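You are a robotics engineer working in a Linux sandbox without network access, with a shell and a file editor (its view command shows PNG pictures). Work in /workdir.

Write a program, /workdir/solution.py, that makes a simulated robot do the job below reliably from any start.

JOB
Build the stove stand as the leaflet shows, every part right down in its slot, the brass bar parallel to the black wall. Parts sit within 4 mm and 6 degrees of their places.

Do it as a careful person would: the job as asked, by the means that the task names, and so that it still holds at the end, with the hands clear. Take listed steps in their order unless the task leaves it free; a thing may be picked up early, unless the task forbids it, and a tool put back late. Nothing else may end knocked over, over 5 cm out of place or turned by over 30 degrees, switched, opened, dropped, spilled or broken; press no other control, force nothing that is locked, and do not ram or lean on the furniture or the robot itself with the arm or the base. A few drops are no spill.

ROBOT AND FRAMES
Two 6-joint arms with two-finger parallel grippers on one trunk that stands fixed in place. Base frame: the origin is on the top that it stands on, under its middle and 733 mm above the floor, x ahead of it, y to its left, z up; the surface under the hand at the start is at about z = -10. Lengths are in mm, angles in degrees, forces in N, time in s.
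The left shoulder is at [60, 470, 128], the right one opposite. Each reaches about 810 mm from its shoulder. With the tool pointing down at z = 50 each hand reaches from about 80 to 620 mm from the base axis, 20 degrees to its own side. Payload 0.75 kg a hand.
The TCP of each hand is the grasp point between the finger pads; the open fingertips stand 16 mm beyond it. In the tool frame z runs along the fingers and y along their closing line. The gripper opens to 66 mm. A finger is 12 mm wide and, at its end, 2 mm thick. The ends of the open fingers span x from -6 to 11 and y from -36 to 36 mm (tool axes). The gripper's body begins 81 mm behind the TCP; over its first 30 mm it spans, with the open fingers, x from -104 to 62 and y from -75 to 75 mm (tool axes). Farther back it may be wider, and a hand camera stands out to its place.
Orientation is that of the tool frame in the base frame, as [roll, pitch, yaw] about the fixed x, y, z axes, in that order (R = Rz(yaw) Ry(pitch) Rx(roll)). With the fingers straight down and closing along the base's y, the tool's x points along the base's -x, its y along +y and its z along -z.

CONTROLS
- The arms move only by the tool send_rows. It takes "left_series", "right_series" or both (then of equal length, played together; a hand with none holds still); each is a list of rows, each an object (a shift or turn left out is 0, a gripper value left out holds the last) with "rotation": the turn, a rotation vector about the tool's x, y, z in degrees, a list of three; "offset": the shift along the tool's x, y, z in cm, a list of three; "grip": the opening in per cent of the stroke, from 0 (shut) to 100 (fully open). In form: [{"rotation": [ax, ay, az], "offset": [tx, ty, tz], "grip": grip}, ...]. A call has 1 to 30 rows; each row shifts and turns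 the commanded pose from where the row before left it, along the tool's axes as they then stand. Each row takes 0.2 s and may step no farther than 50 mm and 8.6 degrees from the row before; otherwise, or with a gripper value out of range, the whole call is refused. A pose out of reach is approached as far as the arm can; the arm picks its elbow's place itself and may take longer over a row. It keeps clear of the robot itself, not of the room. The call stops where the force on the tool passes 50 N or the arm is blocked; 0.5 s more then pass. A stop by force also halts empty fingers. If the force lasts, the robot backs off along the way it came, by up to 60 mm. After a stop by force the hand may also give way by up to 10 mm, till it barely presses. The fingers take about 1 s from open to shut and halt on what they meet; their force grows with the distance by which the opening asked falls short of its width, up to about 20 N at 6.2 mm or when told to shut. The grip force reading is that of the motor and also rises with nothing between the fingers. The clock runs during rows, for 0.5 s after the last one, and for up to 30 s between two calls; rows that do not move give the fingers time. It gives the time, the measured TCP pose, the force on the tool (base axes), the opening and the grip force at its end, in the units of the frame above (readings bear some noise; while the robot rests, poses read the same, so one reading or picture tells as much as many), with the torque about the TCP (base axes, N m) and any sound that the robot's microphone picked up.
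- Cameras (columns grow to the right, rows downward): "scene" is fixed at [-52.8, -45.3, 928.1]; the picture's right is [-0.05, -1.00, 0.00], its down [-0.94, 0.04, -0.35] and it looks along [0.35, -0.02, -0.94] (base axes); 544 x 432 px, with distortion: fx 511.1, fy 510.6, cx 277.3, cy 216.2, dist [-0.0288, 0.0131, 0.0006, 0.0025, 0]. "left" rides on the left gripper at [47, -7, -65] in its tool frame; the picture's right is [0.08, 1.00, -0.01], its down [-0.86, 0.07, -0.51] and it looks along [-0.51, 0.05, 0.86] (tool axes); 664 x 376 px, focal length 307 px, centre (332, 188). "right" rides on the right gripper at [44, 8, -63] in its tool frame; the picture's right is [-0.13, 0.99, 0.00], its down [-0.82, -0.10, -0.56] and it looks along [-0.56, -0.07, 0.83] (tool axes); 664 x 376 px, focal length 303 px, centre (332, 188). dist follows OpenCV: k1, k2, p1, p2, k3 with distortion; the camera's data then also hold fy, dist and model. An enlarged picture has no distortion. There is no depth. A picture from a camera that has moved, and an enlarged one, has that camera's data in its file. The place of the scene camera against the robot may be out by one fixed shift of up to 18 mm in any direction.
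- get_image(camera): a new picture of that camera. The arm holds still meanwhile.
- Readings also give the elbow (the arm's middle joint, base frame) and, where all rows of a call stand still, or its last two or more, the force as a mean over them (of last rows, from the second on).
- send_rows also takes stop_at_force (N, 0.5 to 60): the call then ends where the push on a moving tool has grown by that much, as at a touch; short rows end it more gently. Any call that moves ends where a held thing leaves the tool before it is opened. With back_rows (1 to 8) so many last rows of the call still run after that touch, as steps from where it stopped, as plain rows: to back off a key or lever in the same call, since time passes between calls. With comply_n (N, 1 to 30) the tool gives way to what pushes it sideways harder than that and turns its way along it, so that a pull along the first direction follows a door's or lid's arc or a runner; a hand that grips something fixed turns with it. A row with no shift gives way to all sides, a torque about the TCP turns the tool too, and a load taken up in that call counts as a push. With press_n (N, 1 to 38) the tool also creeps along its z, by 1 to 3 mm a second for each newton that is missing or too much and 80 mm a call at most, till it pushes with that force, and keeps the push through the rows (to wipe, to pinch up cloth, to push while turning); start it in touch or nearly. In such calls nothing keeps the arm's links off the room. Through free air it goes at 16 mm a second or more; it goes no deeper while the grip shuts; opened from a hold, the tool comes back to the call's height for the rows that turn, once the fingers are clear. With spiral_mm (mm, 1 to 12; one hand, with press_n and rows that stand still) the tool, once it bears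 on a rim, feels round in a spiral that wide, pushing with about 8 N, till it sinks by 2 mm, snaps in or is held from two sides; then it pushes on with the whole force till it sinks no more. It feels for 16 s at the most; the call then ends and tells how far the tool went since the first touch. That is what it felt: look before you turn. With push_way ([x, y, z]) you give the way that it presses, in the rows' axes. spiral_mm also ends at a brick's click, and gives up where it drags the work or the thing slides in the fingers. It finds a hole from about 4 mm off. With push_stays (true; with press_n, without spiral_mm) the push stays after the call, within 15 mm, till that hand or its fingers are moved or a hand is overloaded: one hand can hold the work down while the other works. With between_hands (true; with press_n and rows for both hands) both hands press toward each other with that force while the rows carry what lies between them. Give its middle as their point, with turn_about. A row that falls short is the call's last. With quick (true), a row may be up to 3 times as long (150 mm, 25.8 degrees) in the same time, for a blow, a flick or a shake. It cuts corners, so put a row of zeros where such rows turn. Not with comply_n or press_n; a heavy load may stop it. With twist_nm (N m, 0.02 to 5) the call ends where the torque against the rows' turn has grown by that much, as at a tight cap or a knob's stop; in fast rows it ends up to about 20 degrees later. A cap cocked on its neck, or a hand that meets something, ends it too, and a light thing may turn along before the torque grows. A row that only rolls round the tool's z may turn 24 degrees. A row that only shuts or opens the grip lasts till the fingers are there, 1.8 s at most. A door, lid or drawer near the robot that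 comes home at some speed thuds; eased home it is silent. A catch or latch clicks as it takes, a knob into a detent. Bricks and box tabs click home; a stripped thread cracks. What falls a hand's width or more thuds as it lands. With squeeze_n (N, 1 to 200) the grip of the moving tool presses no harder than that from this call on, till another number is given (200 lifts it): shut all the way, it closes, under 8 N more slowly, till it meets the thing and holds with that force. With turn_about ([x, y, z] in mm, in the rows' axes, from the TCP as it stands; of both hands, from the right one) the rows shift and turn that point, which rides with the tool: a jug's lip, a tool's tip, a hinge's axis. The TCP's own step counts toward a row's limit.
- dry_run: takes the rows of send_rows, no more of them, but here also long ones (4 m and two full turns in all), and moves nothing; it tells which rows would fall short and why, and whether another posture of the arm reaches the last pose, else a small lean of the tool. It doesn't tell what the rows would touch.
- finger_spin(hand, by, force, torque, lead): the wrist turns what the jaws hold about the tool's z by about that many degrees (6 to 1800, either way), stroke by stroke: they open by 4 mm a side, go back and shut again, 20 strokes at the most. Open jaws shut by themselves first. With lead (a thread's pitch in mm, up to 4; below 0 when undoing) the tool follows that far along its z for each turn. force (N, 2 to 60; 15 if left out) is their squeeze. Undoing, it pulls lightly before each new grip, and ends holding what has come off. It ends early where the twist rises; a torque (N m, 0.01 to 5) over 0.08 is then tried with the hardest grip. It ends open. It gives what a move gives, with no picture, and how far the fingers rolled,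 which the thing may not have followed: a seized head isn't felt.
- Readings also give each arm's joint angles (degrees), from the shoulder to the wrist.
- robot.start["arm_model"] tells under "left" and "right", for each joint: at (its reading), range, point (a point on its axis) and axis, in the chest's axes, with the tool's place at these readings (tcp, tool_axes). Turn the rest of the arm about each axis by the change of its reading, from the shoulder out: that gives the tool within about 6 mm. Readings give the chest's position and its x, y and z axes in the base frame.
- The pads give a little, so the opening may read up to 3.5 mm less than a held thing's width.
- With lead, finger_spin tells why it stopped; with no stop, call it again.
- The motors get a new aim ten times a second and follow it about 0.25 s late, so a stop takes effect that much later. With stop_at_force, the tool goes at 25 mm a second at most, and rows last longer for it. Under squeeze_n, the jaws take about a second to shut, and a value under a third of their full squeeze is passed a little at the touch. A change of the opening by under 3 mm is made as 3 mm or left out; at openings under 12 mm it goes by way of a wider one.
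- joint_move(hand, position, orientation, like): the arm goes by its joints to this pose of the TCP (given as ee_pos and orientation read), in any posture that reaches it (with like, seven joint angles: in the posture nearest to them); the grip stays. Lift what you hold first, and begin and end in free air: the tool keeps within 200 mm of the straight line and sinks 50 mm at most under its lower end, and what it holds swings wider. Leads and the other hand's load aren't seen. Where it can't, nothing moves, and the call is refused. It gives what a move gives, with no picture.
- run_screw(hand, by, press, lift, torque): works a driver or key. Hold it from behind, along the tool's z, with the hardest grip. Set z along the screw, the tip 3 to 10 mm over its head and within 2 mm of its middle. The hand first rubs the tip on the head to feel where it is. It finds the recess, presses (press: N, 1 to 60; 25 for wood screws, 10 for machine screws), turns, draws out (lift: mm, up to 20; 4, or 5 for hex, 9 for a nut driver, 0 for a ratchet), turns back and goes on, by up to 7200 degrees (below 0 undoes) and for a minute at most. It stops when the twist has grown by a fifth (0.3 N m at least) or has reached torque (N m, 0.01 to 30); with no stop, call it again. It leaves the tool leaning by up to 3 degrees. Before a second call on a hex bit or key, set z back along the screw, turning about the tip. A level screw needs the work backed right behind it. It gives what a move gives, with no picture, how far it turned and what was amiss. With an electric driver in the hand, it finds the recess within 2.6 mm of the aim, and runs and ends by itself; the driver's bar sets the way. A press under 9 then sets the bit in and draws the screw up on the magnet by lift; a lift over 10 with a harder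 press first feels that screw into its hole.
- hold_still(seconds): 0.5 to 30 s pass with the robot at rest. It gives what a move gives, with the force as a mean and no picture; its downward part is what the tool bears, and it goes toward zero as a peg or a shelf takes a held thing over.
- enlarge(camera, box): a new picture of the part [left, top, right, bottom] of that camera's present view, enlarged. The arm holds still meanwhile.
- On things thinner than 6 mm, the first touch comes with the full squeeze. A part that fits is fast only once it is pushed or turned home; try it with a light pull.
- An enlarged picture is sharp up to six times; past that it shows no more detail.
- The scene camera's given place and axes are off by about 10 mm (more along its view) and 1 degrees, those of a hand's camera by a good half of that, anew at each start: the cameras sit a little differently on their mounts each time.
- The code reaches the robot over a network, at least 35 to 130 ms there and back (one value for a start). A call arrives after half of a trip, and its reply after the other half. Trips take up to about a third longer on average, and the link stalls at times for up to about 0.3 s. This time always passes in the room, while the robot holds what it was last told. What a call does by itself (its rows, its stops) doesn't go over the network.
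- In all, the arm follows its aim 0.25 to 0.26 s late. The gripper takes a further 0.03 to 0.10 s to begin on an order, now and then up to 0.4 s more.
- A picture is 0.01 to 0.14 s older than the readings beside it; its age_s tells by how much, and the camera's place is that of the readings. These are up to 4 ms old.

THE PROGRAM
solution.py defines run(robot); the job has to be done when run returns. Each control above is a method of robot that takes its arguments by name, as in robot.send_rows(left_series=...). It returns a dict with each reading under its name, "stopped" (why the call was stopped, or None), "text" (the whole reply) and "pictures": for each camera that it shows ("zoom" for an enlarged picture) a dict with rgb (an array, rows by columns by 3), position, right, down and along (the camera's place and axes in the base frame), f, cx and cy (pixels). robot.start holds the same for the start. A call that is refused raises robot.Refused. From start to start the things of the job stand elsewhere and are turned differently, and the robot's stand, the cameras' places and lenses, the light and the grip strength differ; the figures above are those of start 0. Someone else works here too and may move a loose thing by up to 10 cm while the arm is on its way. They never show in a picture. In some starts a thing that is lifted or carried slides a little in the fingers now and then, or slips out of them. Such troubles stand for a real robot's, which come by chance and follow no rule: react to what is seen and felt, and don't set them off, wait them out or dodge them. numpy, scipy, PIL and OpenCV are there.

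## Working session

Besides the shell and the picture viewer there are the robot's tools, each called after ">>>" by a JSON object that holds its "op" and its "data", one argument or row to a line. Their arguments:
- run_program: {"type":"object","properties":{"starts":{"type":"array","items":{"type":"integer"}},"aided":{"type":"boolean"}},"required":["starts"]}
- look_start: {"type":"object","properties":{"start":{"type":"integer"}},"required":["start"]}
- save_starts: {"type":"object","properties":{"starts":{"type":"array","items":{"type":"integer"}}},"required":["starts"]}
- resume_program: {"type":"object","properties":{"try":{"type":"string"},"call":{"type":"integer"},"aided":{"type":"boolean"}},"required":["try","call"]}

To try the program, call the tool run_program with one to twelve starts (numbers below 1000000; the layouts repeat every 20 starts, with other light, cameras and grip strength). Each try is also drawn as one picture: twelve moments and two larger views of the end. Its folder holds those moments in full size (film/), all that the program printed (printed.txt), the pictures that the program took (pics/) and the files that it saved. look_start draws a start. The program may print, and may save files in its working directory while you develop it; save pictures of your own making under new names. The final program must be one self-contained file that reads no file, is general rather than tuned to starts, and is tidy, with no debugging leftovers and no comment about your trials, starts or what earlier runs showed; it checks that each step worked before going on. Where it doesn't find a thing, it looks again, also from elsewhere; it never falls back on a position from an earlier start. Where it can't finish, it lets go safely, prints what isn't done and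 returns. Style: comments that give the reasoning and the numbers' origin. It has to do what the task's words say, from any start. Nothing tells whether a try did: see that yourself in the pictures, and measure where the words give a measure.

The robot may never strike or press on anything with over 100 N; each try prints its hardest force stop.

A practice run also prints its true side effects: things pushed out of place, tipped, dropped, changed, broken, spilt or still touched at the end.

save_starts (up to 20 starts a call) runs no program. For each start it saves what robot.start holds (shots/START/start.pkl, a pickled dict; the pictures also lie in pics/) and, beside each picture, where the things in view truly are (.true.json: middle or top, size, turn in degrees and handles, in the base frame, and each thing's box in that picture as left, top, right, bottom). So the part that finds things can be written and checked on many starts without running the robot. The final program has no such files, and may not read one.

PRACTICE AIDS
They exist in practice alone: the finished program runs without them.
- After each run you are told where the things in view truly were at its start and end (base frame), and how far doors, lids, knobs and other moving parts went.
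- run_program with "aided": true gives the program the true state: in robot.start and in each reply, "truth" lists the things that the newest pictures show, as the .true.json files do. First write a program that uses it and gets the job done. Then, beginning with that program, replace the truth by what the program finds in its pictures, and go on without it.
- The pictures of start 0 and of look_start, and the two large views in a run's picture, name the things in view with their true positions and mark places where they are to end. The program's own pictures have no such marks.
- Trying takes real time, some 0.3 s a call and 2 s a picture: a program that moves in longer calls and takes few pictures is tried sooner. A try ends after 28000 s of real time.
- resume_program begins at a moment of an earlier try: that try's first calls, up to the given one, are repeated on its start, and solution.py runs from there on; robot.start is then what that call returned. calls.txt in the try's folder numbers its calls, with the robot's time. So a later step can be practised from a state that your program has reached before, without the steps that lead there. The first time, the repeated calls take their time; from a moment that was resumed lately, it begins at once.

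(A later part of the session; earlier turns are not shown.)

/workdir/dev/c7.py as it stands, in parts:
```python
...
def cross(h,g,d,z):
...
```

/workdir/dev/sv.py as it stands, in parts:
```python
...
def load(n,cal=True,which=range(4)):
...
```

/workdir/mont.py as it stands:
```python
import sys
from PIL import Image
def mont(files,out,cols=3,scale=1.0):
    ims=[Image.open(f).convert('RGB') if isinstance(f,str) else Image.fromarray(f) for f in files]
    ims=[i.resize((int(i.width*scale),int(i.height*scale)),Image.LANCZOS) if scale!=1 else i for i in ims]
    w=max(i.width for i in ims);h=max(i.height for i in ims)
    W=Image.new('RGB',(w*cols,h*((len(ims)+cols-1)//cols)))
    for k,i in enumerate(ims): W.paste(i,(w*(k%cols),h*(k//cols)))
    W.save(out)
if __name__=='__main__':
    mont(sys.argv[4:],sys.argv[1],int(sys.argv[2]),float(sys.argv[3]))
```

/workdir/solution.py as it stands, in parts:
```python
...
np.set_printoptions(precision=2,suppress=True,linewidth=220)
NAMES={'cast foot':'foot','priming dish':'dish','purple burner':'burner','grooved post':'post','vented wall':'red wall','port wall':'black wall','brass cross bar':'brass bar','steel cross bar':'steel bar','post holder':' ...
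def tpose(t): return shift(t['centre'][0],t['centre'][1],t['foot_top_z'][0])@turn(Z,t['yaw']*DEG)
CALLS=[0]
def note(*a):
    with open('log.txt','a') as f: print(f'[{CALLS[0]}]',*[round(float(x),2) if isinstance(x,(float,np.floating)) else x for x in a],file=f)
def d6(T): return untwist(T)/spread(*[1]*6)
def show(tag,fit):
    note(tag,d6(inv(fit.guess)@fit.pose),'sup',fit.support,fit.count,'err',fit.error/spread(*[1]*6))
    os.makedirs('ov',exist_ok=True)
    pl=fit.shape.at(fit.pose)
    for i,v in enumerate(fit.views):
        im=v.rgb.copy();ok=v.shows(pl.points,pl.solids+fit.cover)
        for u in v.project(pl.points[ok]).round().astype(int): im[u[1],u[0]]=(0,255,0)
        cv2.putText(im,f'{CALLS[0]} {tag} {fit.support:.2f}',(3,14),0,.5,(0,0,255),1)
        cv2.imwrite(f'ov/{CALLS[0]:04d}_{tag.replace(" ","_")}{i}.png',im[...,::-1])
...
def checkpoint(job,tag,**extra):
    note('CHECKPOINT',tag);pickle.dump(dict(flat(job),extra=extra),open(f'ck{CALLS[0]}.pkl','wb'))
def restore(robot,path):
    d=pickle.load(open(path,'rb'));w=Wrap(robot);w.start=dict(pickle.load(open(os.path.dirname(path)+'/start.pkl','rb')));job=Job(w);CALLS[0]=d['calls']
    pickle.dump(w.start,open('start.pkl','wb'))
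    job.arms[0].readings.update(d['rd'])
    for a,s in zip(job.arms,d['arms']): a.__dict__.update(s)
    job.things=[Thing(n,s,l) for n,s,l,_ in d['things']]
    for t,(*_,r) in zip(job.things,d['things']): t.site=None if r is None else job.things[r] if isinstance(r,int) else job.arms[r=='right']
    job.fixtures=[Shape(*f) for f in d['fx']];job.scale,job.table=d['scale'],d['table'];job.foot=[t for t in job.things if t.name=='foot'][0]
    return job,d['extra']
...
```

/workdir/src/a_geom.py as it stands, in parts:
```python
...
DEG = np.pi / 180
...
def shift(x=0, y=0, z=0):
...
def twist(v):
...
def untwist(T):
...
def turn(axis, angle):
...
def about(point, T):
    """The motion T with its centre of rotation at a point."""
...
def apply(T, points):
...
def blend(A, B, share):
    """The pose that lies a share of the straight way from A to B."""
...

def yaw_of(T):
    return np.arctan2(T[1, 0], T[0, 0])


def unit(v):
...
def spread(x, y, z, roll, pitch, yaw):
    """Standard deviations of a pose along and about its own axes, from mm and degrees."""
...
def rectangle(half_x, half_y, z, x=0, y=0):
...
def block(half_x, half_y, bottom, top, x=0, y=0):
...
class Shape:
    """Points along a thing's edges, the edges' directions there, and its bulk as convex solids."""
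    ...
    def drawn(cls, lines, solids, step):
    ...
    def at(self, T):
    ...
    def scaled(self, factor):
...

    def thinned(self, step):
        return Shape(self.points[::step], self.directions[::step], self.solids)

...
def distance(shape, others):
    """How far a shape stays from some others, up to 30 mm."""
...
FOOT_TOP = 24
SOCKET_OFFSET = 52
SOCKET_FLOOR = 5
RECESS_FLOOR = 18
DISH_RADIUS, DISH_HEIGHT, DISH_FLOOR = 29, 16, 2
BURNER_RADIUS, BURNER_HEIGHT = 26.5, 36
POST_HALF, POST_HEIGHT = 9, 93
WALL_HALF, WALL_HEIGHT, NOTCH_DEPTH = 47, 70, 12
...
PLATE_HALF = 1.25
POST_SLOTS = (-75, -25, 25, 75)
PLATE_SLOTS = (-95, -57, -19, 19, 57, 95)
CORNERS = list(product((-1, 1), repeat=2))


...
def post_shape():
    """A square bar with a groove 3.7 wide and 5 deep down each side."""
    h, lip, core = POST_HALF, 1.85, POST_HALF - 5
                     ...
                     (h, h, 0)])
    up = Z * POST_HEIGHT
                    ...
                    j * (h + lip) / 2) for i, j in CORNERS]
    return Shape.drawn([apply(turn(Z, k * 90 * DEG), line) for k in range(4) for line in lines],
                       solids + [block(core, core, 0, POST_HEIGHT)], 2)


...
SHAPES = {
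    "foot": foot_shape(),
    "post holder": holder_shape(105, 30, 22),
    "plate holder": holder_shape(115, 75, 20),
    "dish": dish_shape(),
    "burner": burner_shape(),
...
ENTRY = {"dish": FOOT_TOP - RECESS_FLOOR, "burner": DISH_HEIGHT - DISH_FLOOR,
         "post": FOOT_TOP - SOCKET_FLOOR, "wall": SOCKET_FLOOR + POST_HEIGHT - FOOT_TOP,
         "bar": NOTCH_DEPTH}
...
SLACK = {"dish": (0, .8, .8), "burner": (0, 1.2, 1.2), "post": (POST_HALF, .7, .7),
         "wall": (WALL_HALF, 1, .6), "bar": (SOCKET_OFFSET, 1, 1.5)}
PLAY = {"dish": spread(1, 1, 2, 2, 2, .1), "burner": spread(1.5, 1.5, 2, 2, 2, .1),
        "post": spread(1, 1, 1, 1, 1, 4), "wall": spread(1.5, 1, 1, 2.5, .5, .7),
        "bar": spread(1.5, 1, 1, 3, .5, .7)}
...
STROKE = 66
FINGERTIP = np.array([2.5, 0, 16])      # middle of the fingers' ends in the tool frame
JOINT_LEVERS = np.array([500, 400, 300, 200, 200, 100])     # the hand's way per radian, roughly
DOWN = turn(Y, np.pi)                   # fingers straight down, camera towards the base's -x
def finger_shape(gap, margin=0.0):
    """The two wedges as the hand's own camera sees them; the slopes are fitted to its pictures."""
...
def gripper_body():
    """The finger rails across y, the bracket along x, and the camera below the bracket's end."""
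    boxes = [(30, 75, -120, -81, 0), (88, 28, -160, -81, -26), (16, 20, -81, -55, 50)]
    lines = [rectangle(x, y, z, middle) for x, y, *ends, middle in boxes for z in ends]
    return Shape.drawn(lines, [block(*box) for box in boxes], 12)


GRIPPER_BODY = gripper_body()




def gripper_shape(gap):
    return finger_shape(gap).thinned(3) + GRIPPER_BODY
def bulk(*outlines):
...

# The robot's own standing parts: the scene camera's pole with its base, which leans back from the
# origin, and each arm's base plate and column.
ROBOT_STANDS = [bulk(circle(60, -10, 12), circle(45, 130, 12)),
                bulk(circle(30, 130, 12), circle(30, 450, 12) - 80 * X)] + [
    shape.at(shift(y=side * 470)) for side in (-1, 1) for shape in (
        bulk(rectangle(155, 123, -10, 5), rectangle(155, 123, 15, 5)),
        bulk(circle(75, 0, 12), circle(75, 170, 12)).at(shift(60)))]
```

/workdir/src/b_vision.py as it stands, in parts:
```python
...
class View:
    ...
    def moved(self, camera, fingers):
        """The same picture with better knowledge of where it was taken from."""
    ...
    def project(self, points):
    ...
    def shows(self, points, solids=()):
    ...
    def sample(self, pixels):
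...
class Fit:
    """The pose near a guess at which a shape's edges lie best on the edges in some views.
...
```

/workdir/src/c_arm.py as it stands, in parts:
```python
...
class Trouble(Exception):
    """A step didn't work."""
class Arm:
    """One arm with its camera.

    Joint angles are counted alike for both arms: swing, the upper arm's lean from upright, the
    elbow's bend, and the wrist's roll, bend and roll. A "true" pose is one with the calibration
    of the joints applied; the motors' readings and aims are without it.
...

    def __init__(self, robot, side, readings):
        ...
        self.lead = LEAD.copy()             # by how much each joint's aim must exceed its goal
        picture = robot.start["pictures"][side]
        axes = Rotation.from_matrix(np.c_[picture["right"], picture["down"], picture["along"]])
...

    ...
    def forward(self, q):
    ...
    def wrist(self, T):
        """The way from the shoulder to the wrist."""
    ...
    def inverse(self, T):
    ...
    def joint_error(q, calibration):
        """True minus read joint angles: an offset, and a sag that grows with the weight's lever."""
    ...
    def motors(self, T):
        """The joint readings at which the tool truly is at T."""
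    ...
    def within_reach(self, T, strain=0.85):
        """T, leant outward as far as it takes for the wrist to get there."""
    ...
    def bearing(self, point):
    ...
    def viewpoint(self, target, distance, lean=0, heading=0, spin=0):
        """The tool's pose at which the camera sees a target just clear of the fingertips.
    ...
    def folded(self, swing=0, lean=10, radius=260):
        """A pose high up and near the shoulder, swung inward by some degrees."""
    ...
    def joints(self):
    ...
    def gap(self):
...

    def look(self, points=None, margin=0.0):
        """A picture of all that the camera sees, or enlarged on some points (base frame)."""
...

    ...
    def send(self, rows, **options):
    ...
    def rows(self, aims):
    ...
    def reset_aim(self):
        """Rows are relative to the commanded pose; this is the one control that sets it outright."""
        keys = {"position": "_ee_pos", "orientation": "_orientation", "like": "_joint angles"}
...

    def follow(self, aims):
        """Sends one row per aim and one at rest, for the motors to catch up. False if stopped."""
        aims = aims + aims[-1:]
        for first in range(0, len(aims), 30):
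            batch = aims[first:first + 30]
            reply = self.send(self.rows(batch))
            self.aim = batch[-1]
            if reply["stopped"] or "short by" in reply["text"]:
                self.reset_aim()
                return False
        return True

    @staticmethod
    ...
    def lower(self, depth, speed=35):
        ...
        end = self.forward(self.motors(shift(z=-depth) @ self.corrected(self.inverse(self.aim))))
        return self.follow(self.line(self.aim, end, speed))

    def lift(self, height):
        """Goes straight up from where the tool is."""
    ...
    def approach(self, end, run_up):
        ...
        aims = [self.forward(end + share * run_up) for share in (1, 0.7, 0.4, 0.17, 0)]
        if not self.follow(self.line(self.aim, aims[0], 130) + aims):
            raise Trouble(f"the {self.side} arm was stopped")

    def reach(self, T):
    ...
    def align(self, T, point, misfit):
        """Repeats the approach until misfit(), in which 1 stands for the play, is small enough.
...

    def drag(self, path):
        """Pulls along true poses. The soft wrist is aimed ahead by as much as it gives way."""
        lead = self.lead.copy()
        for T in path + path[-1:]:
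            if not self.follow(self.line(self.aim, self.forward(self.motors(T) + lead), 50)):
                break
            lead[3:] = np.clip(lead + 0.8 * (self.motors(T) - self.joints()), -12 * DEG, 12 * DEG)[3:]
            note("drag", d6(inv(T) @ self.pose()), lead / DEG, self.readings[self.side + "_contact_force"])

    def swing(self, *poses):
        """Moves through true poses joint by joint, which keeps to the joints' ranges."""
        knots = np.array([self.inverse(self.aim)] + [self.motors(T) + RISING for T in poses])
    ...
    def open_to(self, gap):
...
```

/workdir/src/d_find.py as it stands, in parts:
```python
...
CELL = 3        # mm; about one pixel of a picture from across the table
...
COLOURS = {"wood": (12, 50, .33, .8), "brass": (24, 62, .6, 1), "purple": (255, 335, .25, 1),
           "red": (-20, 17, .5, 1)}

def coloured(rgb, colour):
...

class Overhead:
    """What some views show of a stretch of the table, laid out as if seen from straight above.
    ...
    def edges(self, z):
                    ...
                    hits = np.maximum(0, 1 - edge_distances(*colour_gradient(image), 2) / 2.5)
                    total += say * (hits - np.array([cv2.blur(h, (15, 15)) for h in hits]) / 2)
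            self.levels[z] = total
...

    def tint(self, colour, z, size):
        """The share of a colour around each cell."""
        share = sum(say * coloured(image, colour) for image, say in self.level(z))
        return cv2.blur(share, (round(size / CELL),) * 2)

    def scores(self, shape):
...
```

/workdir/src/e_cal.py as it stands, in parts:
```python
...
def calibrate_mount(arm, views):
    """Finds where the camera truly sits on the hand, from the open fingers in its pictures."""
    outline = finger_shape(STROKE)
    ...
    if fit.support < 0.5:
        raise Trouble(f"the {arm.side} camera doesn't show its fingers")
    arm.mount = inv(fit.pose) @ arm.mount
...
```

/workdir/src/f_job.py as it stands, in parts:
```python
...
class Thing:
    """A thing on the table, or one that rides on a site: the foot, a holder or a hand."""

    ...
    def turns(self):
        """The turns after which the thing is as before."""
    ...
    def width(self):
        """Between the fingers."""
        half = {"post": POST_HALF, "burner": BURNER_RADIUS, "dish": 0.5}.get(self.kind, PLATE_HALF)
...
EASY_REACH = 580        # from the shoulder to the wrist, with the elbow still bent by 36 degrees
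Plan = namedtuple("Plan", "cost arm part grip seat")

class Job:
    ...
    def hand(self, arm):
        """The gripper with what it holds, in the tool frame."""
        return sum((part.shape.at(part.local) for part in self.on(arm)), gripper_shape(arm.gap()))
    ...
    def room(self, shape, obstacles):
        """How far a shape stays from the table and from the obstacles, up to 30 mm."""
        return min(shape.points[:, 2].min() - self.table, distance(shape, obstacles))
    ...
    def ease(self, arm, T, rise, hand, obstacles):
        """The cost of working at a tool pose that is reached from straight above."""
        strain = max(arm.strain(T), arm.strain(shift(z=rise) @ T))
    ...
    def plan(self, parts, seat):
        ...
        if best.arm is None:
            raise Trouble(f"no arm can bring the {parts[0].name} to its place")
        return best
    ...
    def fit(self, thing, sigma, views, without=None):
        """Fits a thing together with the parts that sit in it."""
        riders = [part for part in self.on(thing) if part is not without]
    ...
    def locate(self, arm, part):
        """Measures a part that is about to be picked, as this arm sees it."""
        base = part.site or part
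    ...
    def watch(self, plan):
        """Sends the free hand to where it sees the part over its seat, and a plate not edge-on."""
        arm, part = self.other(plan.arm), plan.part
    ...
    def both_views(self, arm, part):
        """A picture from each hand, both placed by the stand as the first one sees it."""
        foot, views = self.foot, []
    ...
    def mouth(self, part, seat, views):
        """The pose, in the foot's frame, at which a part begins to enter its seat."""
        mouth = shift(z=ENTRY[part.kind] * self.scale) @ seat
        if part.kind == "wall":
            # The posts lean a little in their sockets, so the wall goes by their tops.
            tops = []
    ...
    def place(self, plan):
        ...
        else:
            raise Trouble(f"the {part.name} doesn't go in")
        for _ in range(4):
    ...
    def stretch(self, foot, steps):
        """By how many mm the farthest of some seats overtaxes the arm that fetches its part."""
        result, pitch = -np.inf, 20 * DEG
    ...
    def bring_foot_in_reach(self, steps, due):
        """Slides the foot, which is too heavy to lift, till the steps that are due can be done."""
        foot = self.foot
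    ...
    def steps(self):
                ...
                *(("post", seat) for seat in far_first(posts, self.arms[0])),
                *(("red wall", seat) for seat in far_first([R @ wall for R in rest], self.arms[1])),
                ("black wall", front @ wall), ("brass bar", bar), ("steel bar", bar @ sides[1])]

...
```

```bash
cd /workdir && awk -F'[][]' '$2>=145 && $2<=168' runs/019_start54/log.txt | cut -c1-150; ls runs/019_start54/ov | sed -n '/^015/p;/^016/p' | tr '\n' ' '; python3 mont.py /tmp/m.png 2 0.8 runs/019_start54/ov/0151_post0.png runs/019_start54/ov/0160_post*.png
```

```text
[145] foot [ 6.62  6.42 -0.06 -0.08 -0.05 -9.34] sup 0.89 340 err [0.13 0.05 0.14 0.1  0.07 0.05]
[145] stretch -0.96 -0.96
[145] PLAN post right 0.19 8.0
[145] watch 2.0 0.55
[145] travel left 1 30
[147] travel right 5 -7.92
[150] post holder [-0.69  0.99  2.37 -0.63 -0.07 -0.67] sup 0.92 281 err [0.09 0.07 0.17 0.06 0.09 0.04]
[151] post [ 1.33 -0.53 -0.22 -0.43 -0.21 -0.09] sup 1.0 221 err [0.32 0.08 0.2  0.05 0.22 0.19]
[153] pre [-0.57  5.07 -3.02 -0.16 -0.45 -0.93] [-0.37  0.01 -0.37 -0.27  0.14  0.31]
[154] at [ -5.98  -1.3  -12.3    0.24  -2.09  -0.29]
[155] shut [ -6.08  -1.32 -11.36   0.22  -2.29  -0.3 ] 17.3 17.99
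[156] lifted [ -5.65  -1.34 -33.75   0.12  -0.56  -0.33] 17.3
[156] watch 2.0 2.0
[156] travel right 5 -4.64
[159] foot [ 0.63 -0.44  0.49  0.02  0.04 -0.11] sup 0.85 228 err [0.09 0.1  0.17 0.12 0.08 0.05]
[160] foot [ 0.24  0.46  0.57  0.13 -0.03 -0.06] sup 0.9 308 err [0.27 0.12 0.2  0.08 0.06 0.07]
[160] post [ 0.1  -0.53 -0.56  0.55 -0.31 -0.42] sup 0.89 522 err [0.11 0.05 0.09 0.04 0.09 0.17]
[160] grip [ -8.15   1.26 -12.39   0.8    1.98  -0.7 ]
[162] ENTRY post True [ 0.19  0.16  3.23 -0.01  0.11 -0.24] [-0.04 -0.3  -6.47  0.02  0.12 -0.09] [-0.8, 1.3, 2.5]
[163] down [  1.62  -0.34 -19.23  -0.01  -0.38   0.08] 18.99 [-0.9, -0.9, 14.7]
[167] foot [ 1.04  0.04 -0.06 -0.02 -0.08  0.19] sup 0.86 248 err [0.09 0.07 0.11 0.11 0.09 0.05]
[168] foot [-0.21  0.56  0.57  0.18  0.04 -0.1 ] sup 0.91 308 err [0.25 0.11 0.18 0.07 0.06 0.06]
[168] post [ 0.42 -0.44  0.19 -0.08 -0.15 -0.45] sup 0.88 471 err [0.39 0.08 0.09 0.06 0.24 0.17]
[168] SEATED post [ 0.42 -0.44  0.19 -0.08 -0.15 -0.45]
[168] CHECKPOINT post
[168] PLAN post left 0.04 0.0
[168] watch 2.05 -inf
[168] travel right 1 23.32
0150_post_holder0.png 0151_post0.png 0159_foot0.png 0160_foot0.png 0160_post0.png 0160_post1.png 0167_foot0.png 0168_foot0.png 0168_post0.png 0168_post1.png 
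```

View /tmp/m.png

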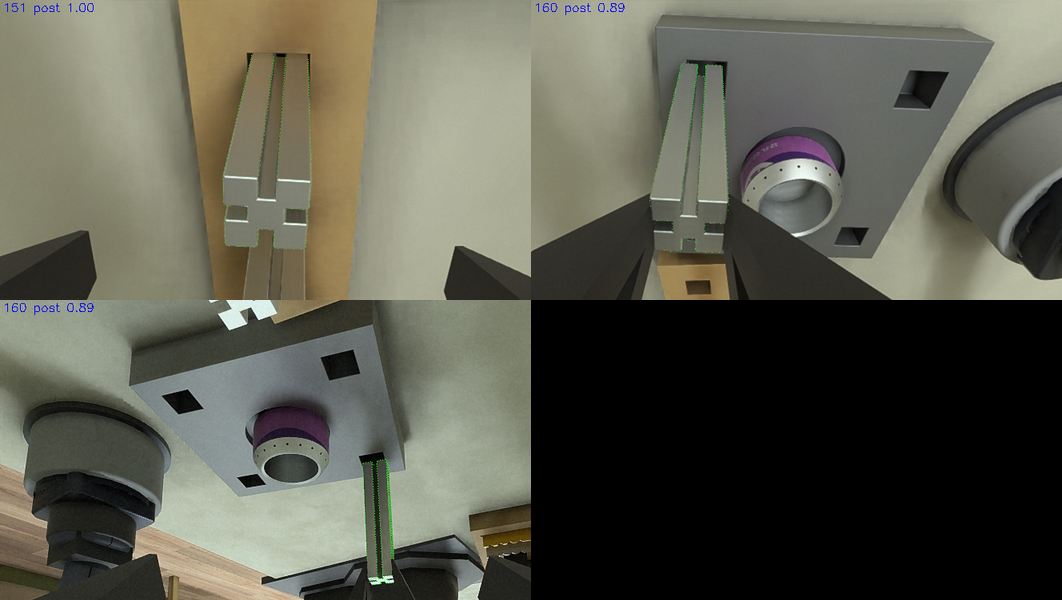

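```bash
cd /workdir && mkdir -p old && cp -r src old/src1 && cp dev/h0.py old/h0_1.py && python3 - <<'EOF'
p='src/a_geom.py';s=open(p).read()
s=s.replace('''    """The finger rails across y, the bracket along x, and the camera below the bracket's end."""
    boxes = [(30, 75, -120, -81, 0), (88, 28, -160, -81, -26), (16, 20, -81, -55, 50)]
''','''    """The finger rails across y, the bracket along x, the camera under its end, and the wrist."""
    boxes = [(30, 75, -120, -81, 0), (88, 28, -160, -81, -26), (16, 20, -81, -55, 50),
             (32, 40, -215, -160, 0)]
''')
s=s.replace('''GRIPPER_BODY = gripper_body()




def gripper_shape''','''GRIPPER_BODY = gripper_body()


def gripper_shape''')
s=s.replace('''# The robot's own standing parts''','''FOREARM = bulk(*(rectangle(42, 48, z) for z in range(-40, 341, 38)))     # from the elbow on
# The robot's own standing parts''')
s=s.replace('''"wall": (WALL_HALF, 1, .6), "bar": (SOCKET_OFFSET, 1, 1.5)}''','''"wall": (WALL_HALF, 1, .6), "bar": (SOCKET_OFFSET, .6, .8)}''')
s=s.replace('''PLATE_SLOTS = (-95, -57, -19, 19, 57, 95)
''','''PLATE_SLOTS = (-95, -57, -19, 19, 57, 95)
SLOT_FLOOR = {"post": 6, "wall": 6, "bar": 12}
''')
s=s.replace('''def yaw_of(T):''','''def turns(count):
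    """Equal turns about z that make up a full one."""
    return [turn(Z, 2 * np.pi * k / count) for k in range(count)]


def angle_between(A, B):
    return norm(untwist(inv(A) @ B)[3:])


def yaw_of(T):''')
s=s.replace("[apply(turn(Z, k * 90 * DEG), line) for k in range(4) for line in lines]","[apply(R, line) for R in turns(4) for line in lines]")
open(p,'w').write(s.rstrip()+'\n')

p='src/b_vision.py';s=open(p).read();open(p,'w').write('\n\n'+s.strip()+'\n')

p='src/c_arm.py';s=open(p).read()
s=s.replace('''        """Sends one row per aim and one at rest, for the motors to catch up. False if stopped."""
        aims = aims + aims[-1:]
        for first in range(0, len(aims), 30):
            batch = aims[first:first + 30]
            reply = self.send(self.rows(batch))
            self.aim = batch[-1]
            if reply["stopped"] or "short by" in reply["text"]:
                self.reset_aim()
                return False
        return True
''','''        """Sends one row per aim, and one at rest for the motors to catch up."""
        aims = aims + aims[-1:]
        for first in range(0, len(aims), 30):
            batch = aims[first:first + 30]
            reply = self.send(self.rows(batch))
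            self.aim = batch[-1]
            if reply["stopped"] or "short by" in reply["text"]:
                self.reset_aim()
                if reply["stopped"]:
                    raise Trouble(reply["stopped"].split(";")[0])
                break
''')
s=s.replace("        return self.follow(","        self.follow(")
s=s.replace('''        if not self.follow(self.line(self.aim, aims[0], 130) + aims):
            raise Trouble(f"the {self.side} arm was stopped")
''','''        self.follow(self.line(self.aim, aims[0], 130) + aims)
''')
a=s.index('    def drag(');b=s.index('    def swing(')
s=s[:a]+'''    def drag(self, path):
        """Pulls along true poses. The soft joints are aimed ahead by as much as they give way."""
        lead, gain = self.lead, np.array([0.5, 0, 0, 0.8, 0.8, 0.8])
        for T in path + path[-1:]:
            self.follow(self.line(self.aim, self.forward(self.motors(T) + lead), 50))
            lead = np.clip(lead + gain * (self.motors(T) - self.joints()), -6 * DEG, 6 * DEG)
            note("drag", d6(inv(T) @ self.pose()), lead / DEG, self.force())
            if norm(self.force()[:2]) > 30:     # the foot slides at 8 to 20 N
                break

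'''+s[b:]
s=s.replace('''    def look(self, points''','''    def force(self):
        return np.array(self.readings[self.side + "_contact_force"])

    def look(self, points''')
s=s.replace('''"""Rows are relative to the commanded pose; this is the one control that sets it outright."""''','''"""Rows are relative to the commanded pose; only this control sets it outright."""''')
open(p,'w').write('\n\n'+s.strip()+'\n')
EOF
mv src/d_find.py src/bb_overhead.py; rm src/e_cal.py src/f_job.py
cat > src/d_scene.py <<'EOF'


# ---------------------------------------------------------------- the workplace

class Thing:
    """A thing on the table, or one that rides on a site: the foot, a holder or a hand."""

    def __init__(self, name, scale, local=None, site=None):
        self.name, self.scale, self.local, self.site = name, scale, local, site
        self.kind = name.split()[-1]
        self.shape = SHAPES[name].scaled(scale)
        self.height = self.shape.points[:, 2].max()
        self.round = self.kind in ("dish", "burner")
        # The turns after which the thing is as before.
        self.turns = turns(12 if self.round else 4 if self.kind in ("foot", "post") else 2)

    def pose(self):
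        return self.site.pose() @ self.local if self.site else self.local

    def put(self, T, site=None):
        self.site, self.local = site, inv(site.pose()) @ T if site else T

    def placed(self):
        return self.shape.at(self.pose())

    def entry(self):
        return ENTRY[self.kind] * self.scale

    def width(self):
        """Between the fingers."""
        half = {"post": POST_HALF, "burner": BURNER_RADIUS, "dish": 0.5}.get(self.kind, PLATE_HALF)
        return 2 * half * self.scale

    def grips(self):
        """The tool's poses in the part's frame, with a cost. It may pitch between the pads."""
        s = self.scale
        # Where the fingertips go: along, across, and how far below the top. The dish can be as
        # wide as the gripper opens, so it is taken by its rim. A bar is taken beside its lap.
        spots = {"dish": [(0, j * (DISH_RADIUS - 0.5) * s, 8.5 * s) for j in (-1, 1)],
                 "burner": [(0, 0, 19 * s)], "post": [(0, 0, 30)], "wall": [(0, 0, 30)],
                 "bar": [(i * 18, 0, 10.5 * s) for i in (-1, 1)]}[self.kind]
        for (x, y, depth), pitch in product(spots, (0, 8, -8, 16, -16, 24, -24, 32, -32)):
            grip = (shift(x, y, self.height - depth) @ turn(Y, pitch * DEG) @ DOWN
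                    @ pose(-FINGERTIP))
            yield ((pitch - 3) / 25) ** 2, grip


class Scene:
    """What is known of the arms and the things, and how to move and look among them."""

    def __init__(self, robot):
        readings = dict(robot.start)
        self.arms = [Arm(robot, side, readings) for side in ("left", "right")]
        self.things, self.fixtures = [], list(ROBOT_STANDS)
        self.lost = []          # things whose pose is only where they were last
        self.built = {}         # the seat of each part that is done
        self.foot, self.scale, self.table = None, 1.0, -5.0

    def other(self, arm):
        return self.arms[arm is self.arms[0]]

    def nearest_arm(self, point):
        """The arm that is nearest to a point, unless it has its hand full."""
        return min(self.arms, key=lambda arm: (len(self.on(arm)), norm(point - arm.shoulder)))

    def on(self, site):
        return [thing for thing in self.things if thing.site is site]

    def supply(self, name):
        return [thing for thing in self.things if thing.name == name and thing not in self.built]

    def lose(self, thing):
        """Notes that a thing has to be searched for, and gives the reason to stop the step."""
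        thing.put(thing.pose())
        self.lost.append(thing)
        return Trouble(f"the {thing.name} isn't where it should be")

    # ---- keeping clear

    def hand(self, arm):
        """The gripper with what it holds, in the tool frame."""
        return sum((part.shape.at(part.local) for part in self.on(arm)), gripper_shape(arm.gap()))

    def limb(self, arm, T):
        """The hand and the forearm at a pose of the tool."""
        swing, lean, bend, *_ = arm.inverse(T)
        elbow = (pose(arm.shoulder) @ turn(Z, swing) @ turn(Y, lean) @ shift(z=arm.links[0])
                 @ turn(Y, bend))
        return self.hand(arm).at(T) + FOREARM.at(elbow)

    def obstacles(self, *without):
        gone = {*without, *self.lost, *self.arms}
        return self.fixtures + [thing.placed() for thing in self.things
                                if not {thing, thing.site} & gone]

    def room(self, shape, obstacles):
        """How far a shape stays from the table and from the obstacles, up to 30 mm."""
        return min(shape.points[:, 2].min() - self.table, distance(shape, obstacles))

    def route(self, arm, goal):
        """The lowest way through free air to a pose, and whether the other arm is in that way."""
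        start, hand, obstacles = arm.pose(), self.hand(arm), self.obstacles()
        # The arm strays by up to 22 mm; only at its ends may the way be tighter than that.
        enough = min(22, *(self.room(hand.at(T), obstacles) - 2 for T in (start, goal)))
        options = []
        for height in (0, 150, 200, 250, 300):
            route = [arm.within_reach(shift(z=height - T[2, 3]) @ T)
                     for T in (start, goal) if T[2, 3] < height] + [goal]
            knots = [arm.inverse(T) for T in [start] + route]
            way = [arm.forward(q) for a, b in zip(knots, knots[1:])
                   for q in np.linspace(a, b, 2 + int(abs(b - a) @ JOINT_LEVERS / 25))]
            rooms = [self.room(hand.at(T), obstacles) for T in way]
            options.append((min(*rooms, enough), height, route, way))
            if min(rooms) >= enough and min(rooms[3:-3], default=22) >= 22:
                break
        room, height, route, way = max(options)
        partner = self.limb(self.other(arm), self.other(arm).pose())
        gaps = [distance(self.limb(arm, T), [partner]) for T in way[::2] + way[-1:]]
        note("route", arm.side, height, room, min(gaps))
        return route, min(gaps) < min(25, gaps[0] - 2)

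    def travel(self, arm, goal):
        route, blocked = self.route(arm, goal)
        if blocked:
            partner = self.other(arm)
            partner.swing(*self.route(partner, partner.folded())[0])
        arm.swing(*route)
        if norm((arm.pose() - goal)[:3, 3]) > 45:
            raise Trouble(f"the {arm.side} arm didn't get through")

    def park(self, arm):
        if norm((arm.pose() - arm.folded())[:3, 3]) > 45:
            self.travel(arm, arm.folded())

    def rise(self, arm):
        """Goes straight up till the hand, with what it holds, is clear of everything."""
        for _ in range(4):
            if self.room(self.hand(arm).at(arm.pose()), self.obstacles()) < 10:
                arm.lift(42)

    # ---- looking

    def look(self, arm, things=(), margin=12):
        points = np.vstack([thing.placed().points for thing in things]) if things else None
        view = arm.look(points, margin)
        partner = self.other(arm)
        view.fingers += gripper_shape(partner.gap()).at(inv(view.camera) @ partner.pose()).solids
        return view

    def face(self, arm, point, heading=0):
        """Takes a hand to where its camera looks down on a point."""
        hand, obstacles = self.hand(arm), self.obstacles()
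        choices = [arm.within_reach(arm.viewpoint(point, far, lean, heading + aside))
                   for far, lean, aside in product((310, 380), (10, 25, -10), (0, 35, -35))]
        self.travel(arm, min(choices, key=lambda T: max(arm.strain(T), 0.85)
                             - self.room(hand.at(T), obstacles) / 30))

    def fit(self, thing, sigma, views, guess=None, without=None):
        """Fits a thing together with the parts that sit in it."""
        riders = [part for part in self.on(thing) if part is not without]
        shape = sum((part.shape.at(part.local).thinned(3) for part in riders), thing.shape)
        cover = [planes for other in self.things if other not in [thing, *riders, *self.lost]
                 for planes in other.placed().solids]
        fit = Fit(shape, thing.pose() if guess is None else guess, sigma, views, cover)
        show(thing.name, fit)
        return fit
EOF
cat > src/e_survey.py <<'EOF'


# ---------------------------------------------------------------- calibration

# Two rounds of poses from which to look over the table: swing, lean and radius of Arm.folded().
ROUNDS = (((0, 10, 260), (35, 10, 260), (70, 0, 220), (105, 0, 180)),
          ((-15, 0, 180), (20, 0, 180), (50, 10, 300), (85, 0, 260), (120, 0, 180)))
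# From where to see the foot, so that every joint varies: the arguments of Arm.viewpoint().
SIGHTS = ((350, 10, 0, 0), (360, 35, 0, 0), (285, 20, 40, 0), (245, 5, 0, 80), (245, 5, 0, -80),
          (285, 20, -40, 0))
TABLE = (310, 0), (410, 660)        # the middle and half size of all that the arms reach
# A shape that is truly there has 0.7 to 1 of its edges borne out, a wrong one 0.2 to 0.5.
FOUND = 0.6


def tour(scene, arm, lookouts):
    scene.park(scene.other(arm))
    for lookout in lookouts:
        scene.travel(arm, arm.folded(*lookout))
        yield scene.look(arm)


def calibrate_mount(scene, arm):
    """Finds where the camera truly sits on the hand, from the open fingers in its pictures."""
    outline, views = finger_shape(STROKE), []
    for view in tour(scene, arm, ROUNDS[0]):
        views.append(view.moved(arm.mount, fingers=[]))
        if len(views) > 1:
            fit = Fit(Shape(outline.points, outline.directions), np.eye(4),
                      spread(5, 5, 5, .4, .4, .4), views[-2:], trials=4000)
            note("mount", arm.side, untwist(fit.pose)[:3], fit.support)
            if fit.support > FOUND:
                arm.mount = inv(fit.pose) @ arm.mount
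                return
    raise Trouble(f"the {arm.side} camera doesn't show its fingers")


def sight_foot(scene, view, middle, half):
    """The foot's pose and size in one picture, or None. Size and distance are not yet told apart."""
    overhead, options = Overhead([view], middle, half), []
    for size in 1.07 ** np.arange(-3, 4):
        rests = [shift(z=scene.table + FOOT_TOP * (1 - size)) @ R for R in turns(72)[:18]]
        (score, guess), = overhead.find(SHAPES["foot"].scaled(size), rests, count=1)
        options.append((score, size, guess))
    _, size, guess = max(options)
    fit = Fit(SHAPES["foot"].scaled(size), guess, spread(6, 6, 15, 3, 3, 3), [view], trials=3000)
    show("sight", fit)
    # With this much freedom, a false fit gets up to two thirds of its edges borne out.
    return (fit.pose, size) if fit.support > 0.8 and fit.count > 150 else None


def gather_sightings(scene, arm):
    """Looks at the foot from several sides. Gives the joint readings with its pose and size."""
    for view in tour(scene, arm, ROUNDS[0][1:] + ROUNDS[1]):
        first, sightings = sight_foot(scene, view, *TABLE), []
        if not first:
            continue
        target = np.r_[first[0][:2, 3], scene.table + FOOT_TOP]
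        for sight in SIGHTS:
            scene.travel(arm, arm.within_reach(arm.viewpoint(target, *sight)))
            found = sight_foot(scene, scene.look(arm), target[:2], (200, 200))
            if found:
                sightings.append((arm, arm.joints(), *found))
                target[:2] = found[0][:2, 3]
        if len(sightings) >= 4:
            return sightings
    raise Trouble(f"the {arm.side} camera doesn't find the foot")


def calibrate(scene):
    """Fits the joints' errors and the kit's size so that all sightings show one level foot."""
    sightings = []
    for arm in scene.arms:
        calibrate_mount(scene, arm)
        sightings += gather_sightings(scene, arm)
    first = sightings[0][2]
    # What a camera truly measures is the pose of a foot of unit size in its own frame.
    measured = []
    for arm, q, foot, size in sightings:
        foot = min((foot @ R for R in turns(4)), key=lambda T: angle_between(T, first))
        seen = inv(arm.forward(q) @ arm.mount) @ foot
        measured.append((arm, q, seen[:3, 3] / size, seen[:3, :3]))

    def unpack(p):
        own = {arm: (c[:10], about(FINGERTIP, twist(np.r_[0, 0, 0, c[10:]])) @ arm.mount)
               for arm, c in zip(scene.arms, p[5:].reshape(2, 13) * DEG)}
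        return pose(p[:3]) @ turn(Z, p[3] * DEG), 1 + p[4] / 100, own

    def misfit(p):
        level, scale, own = unpack(p)
        # Joints are off by a few degrees, and the camera is turned by about half a degree.
        result = [p[5:] / np.tile([2] * 10 + [0.6] * 3, 2)]
        for arm, q, position, axes in measured:
            calibration, mount = own[arm]
            camera = arm.forward(q + arm.joint_error(q, calibration)) @ mount
            error = untwist(inv(level) @ camera @ pose(position * scale, axes))
            result.append(error / spread(1, 1, 1, .25, .25, .25))
        return np.concatenate(result)

    start = np.r_[first[:3, 3], yaw_of(first) / DEG, np.zeros(27)]
    solution = least_squares(misfit, start, loss="soft_l1", f_scale=2, max_nfev=60, ftol=1e-4)
    note("joints", len(sightings), solution.x[:5], solution.fun[26:].reshape(-1, 6).std(0))
    level, scene.scale, own = unpack(solution.x)
    for arm in scene.arms:
        arm.calibration, arm.mount = own[arm]
    scene.foot, scene.table = Thing("foot", scene.scale, level), level[2, 3]
    scene.things.append(scene.foot)


# ---------------------------------------------------------------- finding the things

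# Each thing's colour, the height and width of the patch that has it, and its least share there.
TINTS = {"foot": ("grey", 24, 120, .5), "plate holder": ("wood", 20, 120, .45),
         "post holder": ("wood", 20, 50, .6), "dish": ("brass", 10, 40, .6),
         "burner": ("purple", 15, 50, .08)}


def overview(scene, lookouts):
    return [view for arm in scene.arms if not scene.on(arm) for view in tour(scene, arm, lookouts)]


def ever_wider(scene, thing, views):
    """Batches of views to search in: those at hand or of its last place, then the whole table."""
    if views:
        yield views, TABLE
    else:
        last = np.r_[thing.pose()[:2, 3], scene.table]
        arm = scene.nearest_arm(last)
        scene.face(arm, last)
        yield [scene.look(arm)], (last[:2], (260, 260))
    for lookouts in ROUNDS[::-1]:
        yield overview(scene, lookouts), TABLE


def search(scene, thing, views=()):
    """Finds a thing that stands on the table, and makes sure by a close look, which it returns."""
    colour, height, width, share = TINTS[thing.name]
    cover = [planes for shape in scene.obstacles() for planes in shape.solids]
    spins = turns(120)[:1 if thing.round else 120 // len(thing.turns)]
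    last = thing.pose()
    for batch, area in ever_wider(scene, thing, views):
        overhead = Overhead(batch, *area, cover)
        tint = overhead.tint(colour, scene.table + height)
        # Wood that goes on far around is the floor.
        bonus = 0.4 * np.minimum(smoothed(tint, width) / share, 1)
        bonus -= 0.3 * (colour == "wood") * smoothed(tint, 330)
        for score, guess in overhead.find(thing.shape, [shift(z=scene.table) @ R for R in spins], bonus):
            note("candidate", thing.name, score, guess[:2, 3], yaw_of(guess) / DEG)
            if score < 0.5:
                break
            thing.put(min((guess @ R for R in thing.turns), key=lambda T: angle_between(T, last)))
            arm = scene.nearest_arm(guess[:3, 3])
            scene.face(arm, guess[:3, 3])
            view = scene.look(arm, [thing], 50)
            fit = scene.fit(thing, spread(8, 8, 3, .6, .6, .01 if thing.round else 3), [view])
            if fit.support > FOUND and fit.count > 50:
                thing.put(fit.pose)
                scene.lost.remove(thing)
                return view
    raise Trouble(f"the {thing.name} isn't to be found")


def find_leaflet(scene, views):
    """Finds the leaflet's lower edge, a long straight line on the table, to keep clear of it."""
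    cover = [planes for shape in scene.obstacles() for planes in shape.grown(8).solids]
    overhead = Overhead(views, (530, 0), (270, 600), cover)
    line = Shape.drawn([np.outer((-170, 170), X)], [], 4)
    rests = [shift(z=scene.table + 2) @ turn(Z, angle * DEG) for angle in range(-130, -50, 2)]
    (score, middle), = overhead.find(line, rests, count=1)
    # It goes on to either side for as long as the edge shows, on the whole.
    scores = overhead.scores(line.scaled(0.02).at(pose(-middle[:3, 3] * (1, 1, 0)) @ middle))
    ends = []
    for side in (-1, 1):
        steps = side * np.arange(150, 350, CELL)
        evidence = overhead.read(scores, apply(middle, np.outer(steps, X)))
        ends.append(steps[np.argmax(np.cumsum(evidence - 0.15))] + side * 10)
    note("leaflet", score, middle[:2, 3], yaw_of(middle) / DEG, ends)
    if score > 0.25:
        # It is up to 300 high and leans back by at least 0.6 of that.
        half, centre = np.ptp(ends) / 2, np.mean(ends)
        face = [rectangle(half, 1, z, centre, 0.6 * z) for z in range(30, 301, 30)]
        scene.fixtures.append(bulk(rectangle(half, 110, 0, centre, 110), *face).at(middle))


def stock_plates(scene, holder, view):
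    """Tells walls from bars by their height, and then the walls and the bars apart by colour."""
    s = scene.scale

    def plate(name, x):
        local = shift(x * s, 0, SLOT_FLOOR[name.split()[-1]] * s) @ turn(Z, 90 * DEG)
        return Thing(name, s, local, holder)

    def top(part):
        """How well the plate's top shows in a slot, and the colours just under it."""
        lower = Shape(solids=[block(80, 10, -10, part.height - 8)]).at(part.pose())
        fit = Fit(part.shape, part.pose(), PLAY[part.kind], [view], lower.solids)
        ridge = np.outer(np.linspace(-40, 40, 40), X) * s + (part.height - 0.7) * Z
        return fit.support, view.sample(view.project(apply(fit.pose, ridge))[None])

    tops = {x: top(plate("red wall", x)) for x in PLATE_SLOTS}
    ranked = sorted(PLATE_SLOTS, key=lambda x: tops[x][0])
    bars = sorted(ranked[:2], key=lambda x: coloured(top(plate("steel bar", x))[1], "grey").mean())
    walls = sorted(ranked[2:], key=lambda x: coloured(tops[x][1], "red").mean())
    note("slots", [(round(t[0], 2), coloured(t[1], "red").mean()) for t in tops.values()], [coloured(top(plate("steel bar", x))[1], "grey").mean() for x in bars], bars, walls)
    names = ["brass bar", "steel bar", "black wall"] + ["red wall"] * 3
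    scene.things += map(plate, names, bars + walls)


def survey(scene):
    for arm in scene.arms:
        arm.reset_aim()
        arm.open_to(STROKE)
    calibrate(scene)
    s, views = scene.scale, overview(scene, ROUNDS[0])

    def find(name):
        thing = Thing(name, s, np.eye(4))
        scene.things.append(thing)
        scene.lost.append(thing)
        return thing, search(scene, thing, views)

    stock_plates(scene, *find("plate holder"))
    holder, _ = find("post holder")
    scene.things += [Thing("post", s, shift(x * s, 0, SLOT_FLOOR["post"] * s), holder)
                     for x in POST_SLOTS]
    find_leaflet(scene, views)
    find("burner")
    find("dish")
EOF
cat > src/f_handle.py <<'EOF'


# ---------------------------------------------------------------- planning

Plan = namedtuple("Plan", "cost arm part grip seat")


def effort(scene, arm, T, rise, hand, obstacles):
    """The cost of working at a tool pose that is reached from straight above."""
    strain = max(arm.strain(T), arm.strain(shift(z=rise) @ T))
    if strain > 1:
        return np.inf
    body = scene.room(GRIPPER_BODY.at(T), obstacles)
    if body < 5 or scene.room(hand.at(T), obstacles) < 0:
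        return np.inf
    return 2 * strain ** 2 + max(0, 1 - body / 30) + 0.3 * (arm.inverse(T)[5] / np.pi) ** 2


def make_plan(scene, parts, seat):
    """The easiest way to bring one of some like parts to a seat on the foot."""
    hand = gripper_shape(min(STROKE, parts[0].width() + 12))
    rise = max(42, parts[0].entry() + 20)
    best = Plan(np.inf, *[None] * 4)
    for part in [part for part in parts if part.site in scene.arms] or parts:
        obstacles, held = scene.obstacles(part), part.site in scene.arms
        options = [((0, inv(part.local)), part.site)] if held else product(part.grips(), scene.arms)
        for (cost, grip), arm in options:
            if cost >= best.cost:
                continue
            picks = [0] if held else [effort(scene, arm, part.pose() @ R @ grip, 52, hand, obstacles)
                                      for R in part.turns]
            if cost + min(picks) >= best.cost:
                continue
            puts = [effort(scene, arm, scene.foot.pose() @ seat @ R @ grip, rise, hand, obstacles)
                    for R in part.turns]
            if cost + min(picks) + min(puts) < best.cost:
                before, after = part.turns[np.argmin(picks)], part.turns[np.argmin(puts)]
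                best = Plan(cost + min(picks) + min(puts), arm, part, before @ grip,
                            seat @ after @ inv(before))
    if best.arm is None:
        raise Trouble(f"no arm can bring the {parts[0].name} to its place")
    note("PLAN", best.part.name, best.arm.side, best.cost, np.arccos(-best.grip[2, 2]) / DEG)
    return best


def watch(scene, plan):
    """Sends the free hand to where it sees the part over its seat, and a plate not edge-on."""
    arm, part, foot = scene.other(plan.arm), plan.part, scene.foot
    mouth = foot.pose() @ shift(z=part.entry() + 5) @ plan.seat
    busy = [gripper_shape(20).at(mouth @ plan.grip)]
    points, target = apply(mouth, part.shape.points[::5]), apply(mouth, part.height / 2 * Z)
    cover = [planes for shape in scene.obstacles(part) + busy for planes in shape.solids]
    passes = [blend(plan.arm.pose(), shift(z=30) @ mouth @ plan.grip, k / 3) for k in range(4)]
    obstacles = scene.obstacles() + busy + [scene.limb(plan.arm, T) for T in passes]

    def merit(T):
        if arm.strain(T) > 0.9 or scene.room(scene.limb(arm, T), obstacles) < 30:
            return -np.inf
        view = arm.lens.moved(T @ arm.mount, finger_shape(STROKE, 3).at(inv(arm.mount)).solids)
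        facing = abs(unit(view.camera[:3, 3] - target) @ mouth[:3, 1]) + (len(part.turns) > 2)
        return (view.shows(points, cover).mean() + min(facing, 0.55)
                + 0.5 * view.shows(foot.placed().points[::5]).mean())

    middle = (target + foot.pose()[:3, 3] + 100 * Z) / 2
    choices = [arm.viewpoint(middle, far, lean, heading) for far, lean, heading
               in product((350, 430), (42, 30, 18), (0, -25, 25, -50, 50))] + [arm.folded(45)]
    merits, now = np.array([merit(T) for T in choices]), merit(arm.pose())
    note("watch", merits.max(), now)
    for k in np.argsort(-merits + 0.003 * np.arange(len(merits)))[:4]:
        if merits[k] > now + 0.15 and not scene.route(arm, choices[k])[1]:
            scene.travel(arm, choices[k])
            break


# ---------------------------------------------------------------- measuring at the work

def locate(scene, arm, part):
    """Measures a part that is about to be picked, as this arm sees it."""
    base = part.site or part
    sigma = spread(6, 6, 3, .6, .6, .01 if base.round else 1.5)
    fit = scene.fit(base, sigma, [scene.look(arm, [base, part], 20)])
    if fit.support < FOUND:
        raise scene.lose(base)
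    base.put(fit.pose)
    if part.site:
        fit = scene.fit(part, PLAY[part.kind], [scene.look(arm, [part])])
        if fit.support < 0.5:
            raise scene.lose(part)
        part.put(fit.pose, base)


def both_views(scene, arm, part):
    """A picture from each hand, both placed by the stand as the first one sees it."""
    foot, views = scene.foot, []
    for eye in (arm, scene.other(arm)):
        view = scene.look(eye, [foot, part, *scene.on(foot)])
        for wider in (1, 3):
            fit = scene.fit(foot, wider * spread(2.5, 2.5, 1.5, .3, .3, .8), [view], without=part)
            if fit.support > FOUND:
                if not views:
                    foot.put(fit.pose)
                view.camera = foot.pose() @ inv(fit.pose) @ view.camera
                views.append(view)
                break
    if not views:
        raise scene.lose(foot)
    return views


def measure_held(scene, arm, part):
    """Measures how a part sits in the fingers. It may have slid down or swivelled in them."""
    views = both_views(scene, arm, part)
    sigma = spread(2.5, 2, 3, 2, 3, .01 if part.round else 2)
    depth = part.height - apply(inv(part.local), FINGERTIP)[2]
    fits = {slide: scene.fit(part, sigma, views, shift(z=-slide) @ part.pose())
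            for slide in range(0, max(1, int(depth)), 8)}
    fit = fits[max(fits, key=lambda slide: fits[slide].support - 0.001 * slide)]
    if fit.support < FOUND:
        fit = scene.fit(part, sigma * (3, 2, 3, 2, 6, 1), views)
    if fit.support < 0.5:
        raise Trouble(f"the {part.name} doesn't show in the fingers")
    note("grip", d6(inv(part.pose()) @ fit.pose), [round(f.support, 2) for f in fits.values()])
    part.put(fit.pose, arm)
    return views


def mouth_of(scene, part, seat, views):
    """The pose, in the foot's frame, at which a part begins to enter its seat.

    The parts that take it have some play in their own seats, so they are measured too.
    """
    mouth = shift(z=part.entry()) @ seat

    def tops(kind, axis):
        """The tops of the two parts of a kind that lie on an axis of the mouth, in its frame."""
        found = []
        for guide in scene.built:
            if guide.kind == kind and abs((inv(seat) @ guide.local)[1 - axis, 3]) < 20:
                fit = scene.fit(guide, spread(.6, .3, .3, .7, .7, 1), views)
                if fit.support > FOUND:
                    guide.put(fit.pose, scene.foot)
                found.append(apply(inv(mouth) @ guide.local, guide.height * Z))
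        note("tops", kind, found)
        return sorted(found, key=lambda top: top[axis])

    if part.kind in ("wall", "bar"):
        a, b = tops("post" if part.kind == "wall" else "wall", 0)
        middle = (a + b) / 2
        if part.name == "brass bar":        # its lap has to line up with the other two notches
            middle[0] = np.mean(tops("wall", 1), axis=0)[0]
        if part.name == "steel bar":
            lap, = tops("bar", 0)
            middle[:2] = lap[0], (middle[1] + 2 * lap[1]) / 3
        mouth = mouth @ pose(middle) @ turn(Z, np.arctan2(*(b - a)[1::-1]))
    if part.kind == "burner":
        dish, = (thing for thing in scene.built if thing.kind == "dish")
        mouth[:2, 3] = dish.local[:2, 3]
    return mouth


def seated(scene, part, seat):
    """Whether a part is well within the 4 mm and 6 degrees that the job allows."""
    error = inv(scene.foot.pose() @ seat) @ part.pose()
    middle = part.height / 2 * Z
    turned = untwist(error)[3:] * (1, 1, not part.round)
    note("seated?", part.name, apply(error, middle) - middle, turned / DEG)
    return norm(apply(error, middle) - middle) < 3.2 and norm(turned) < 5 * DEG


# ---------------------------------------------------------------- picking and placing

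def holds(arm, width):
    """Empty fingers shut to zero, and the pads give by up to 3.5 mm."""
    return max(0.25, width - 3.5) < arm.gap() < width + 2.5


def pick(scene, plan):
    _, arm, part, grip, _ = plan
    clear = part.height - apply(grip, FINGERTIP)[2] + 6     # fingertips just over its top
    arm.open_to(STROKE)
    scene.travel(arm, shift(z=clear + 20) @ part.pose() @ grip)
    watch(scene, plan)
    arm.reach(shift(z=clear + 14) @ part.pose() @ grip)
    locate(scene, arm, part)
    goal = part.pose() @ grip
    arm.open_to(part.width() + 13)
    play = np.array([2.5, min(2, (arm.gap() - part.width()) / 3)])
    for _ in range(4):
        arm.reach(shift(z=clear) @ goal)
        if np.all(abs((arm.pose() - goal)[:2, 3] @ goal[:2, :2]) < play):
            break
    for _ in range(3):
        if (arm.pose() - goal)[2, 3] > 2:
            arm.lower((arm.pose() - goal)[2, 3])
    note("at", d6(inv(goal) @ arm.pose()))
    if norm((arm.pose() - goal)[:3, 3]) > 7:
        raise Trouble(f"the fingers don't get round the {part.name}")
    arm.open_to(0)
    note("shut", d6(inv(goal) @ arm.pose()), arm.gap(), part.width())
    if not holds(arm, part.width()):
        raise Trouble(f"the fingers missed the {part.name}")
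    part.put(part.pose(), arm)
    scene.rise(arm)


def insert(scene, plan):
    """One try at bringing the part from over its seat right down into it."""
    _, arm, part, _, seat = plan
    mouth = mouth_of(scene, part, seat, measure_held(scene, arm, part))
    mouth = scene.foot.pose() @ mouth

    def depth():
        return (mouth - part.pose())[2, 3]

    def misfit():
        reach, along, across = SLACK[part.kind]
        ends = np.outer((-reach, reach), X) * scene.scale
        return abs((apply(inv(mouth) @ part.pose(), ends) - ends)[:, :2] / (along, across)).max()

    arm.align(shift(z=4) @ mouth @ inv(part.local), part.local[:3, 3], misfit)
    note("aligned", d6(inv(mouth) @ part.pose()))
    arm.lower(7 - depth())
    note("ENTRY", part.kind, depth() > 3.3, d6(inv(mouth) @ part.pose()), arm.force())
    if depth() < 3.3:
        return False
    # The arm presses with about 1 N per mm, so short strokes keep a jam gentle.
    lag = 0
    while part.entry() - depth() > 1.5 and lag < 9:
        stroke, before = min(part.entry() - depth() + 4, 22), depth()
        arm.lower(stroke, 45)
        lag = max(0, lag + stroke - (depth() - before))
        note("down", d6(inv(mouth) @ part.pose()), part.entry(), lag, arm.force())
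    measure_held(scene, arm, part)
    return seated(scene, part, seat)


def place(scene, plan):
    _, arm, part, _, seat = plan

    def hover(height):
        return shift(z=part.entry() + height) @ scene.foot.pose() @ seat @ inv(part.local)

    # The first look is from high enough for a part that has slid down in the fingers.
    scene.travel(arm, arm.within_reach(hover(30), 1))
    watch(scene, plan)
    measure_held(scene, arm, part)
    for _ in range(6):
        arm.reach(hover(7))
        if insert(scene, plan):
            break
        scene.rise(arm)
    else:
        raise Trouble(f"the {part.name} doesn't go in")
    arm.open_to(part.width() + 16)
    part.put(part.pose(), scene.foot)
    arm.lift(42)
    scene.rise(arm)
    arm.open_to(STROKE)
    views = both_views(scene, arm, part)
    fit = scene.fit(part, 1.5 * PLAY[part.kind], views, scene.foot.pose() @ seat)
    if fit.support < 0.5:
        raise scene.lose(part)
    part.put(fit.pose, scene.foot)
    if not seated(scene, part, seat):
        raise Trouble(f"the {part.name} isn't right down in its place")
    scene.built[part] = seat
EOF
cat > src/g_drag.py <<'EOF'


# ---------------------------------------------------------------- sliding the foot

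EASY_REACH = 580        # from the shoulder to the wrist, with the elbow still bent by 36 degrees


def stretch(scene, foot, steps):
    """By how many mm the farthest of some seats overtaxes the arm that fetches its part."""
    result, pitch = -np.inf, 20 * DEG
    for name, seat in steps:
        part = scene.supply(name)[0]
        arm = scene.nearest_arm(part.pose()[:3, 3])
        top = apply(foot @ seat, (part.entry() + part.height + 10) * Z)
        ways = np.array([(foot @ seat @ R)[:3, 0] for R in part.turns])
        wrists = top + arm.links[2] * (np.cos(pitch) * Z + np.sin(pitch) * ways)
        result = max(result, norm(wrists - arm.shoulder, axis=1).min() - EASY_REACH)
    return result


def hook(arm, point):
    """The tool's pose with the shut fingers' tips at a point."""
    T = arm.within_reach(pose(point) @ turn(Z, arm.bearing(point)) @ DOWN, 0.3)
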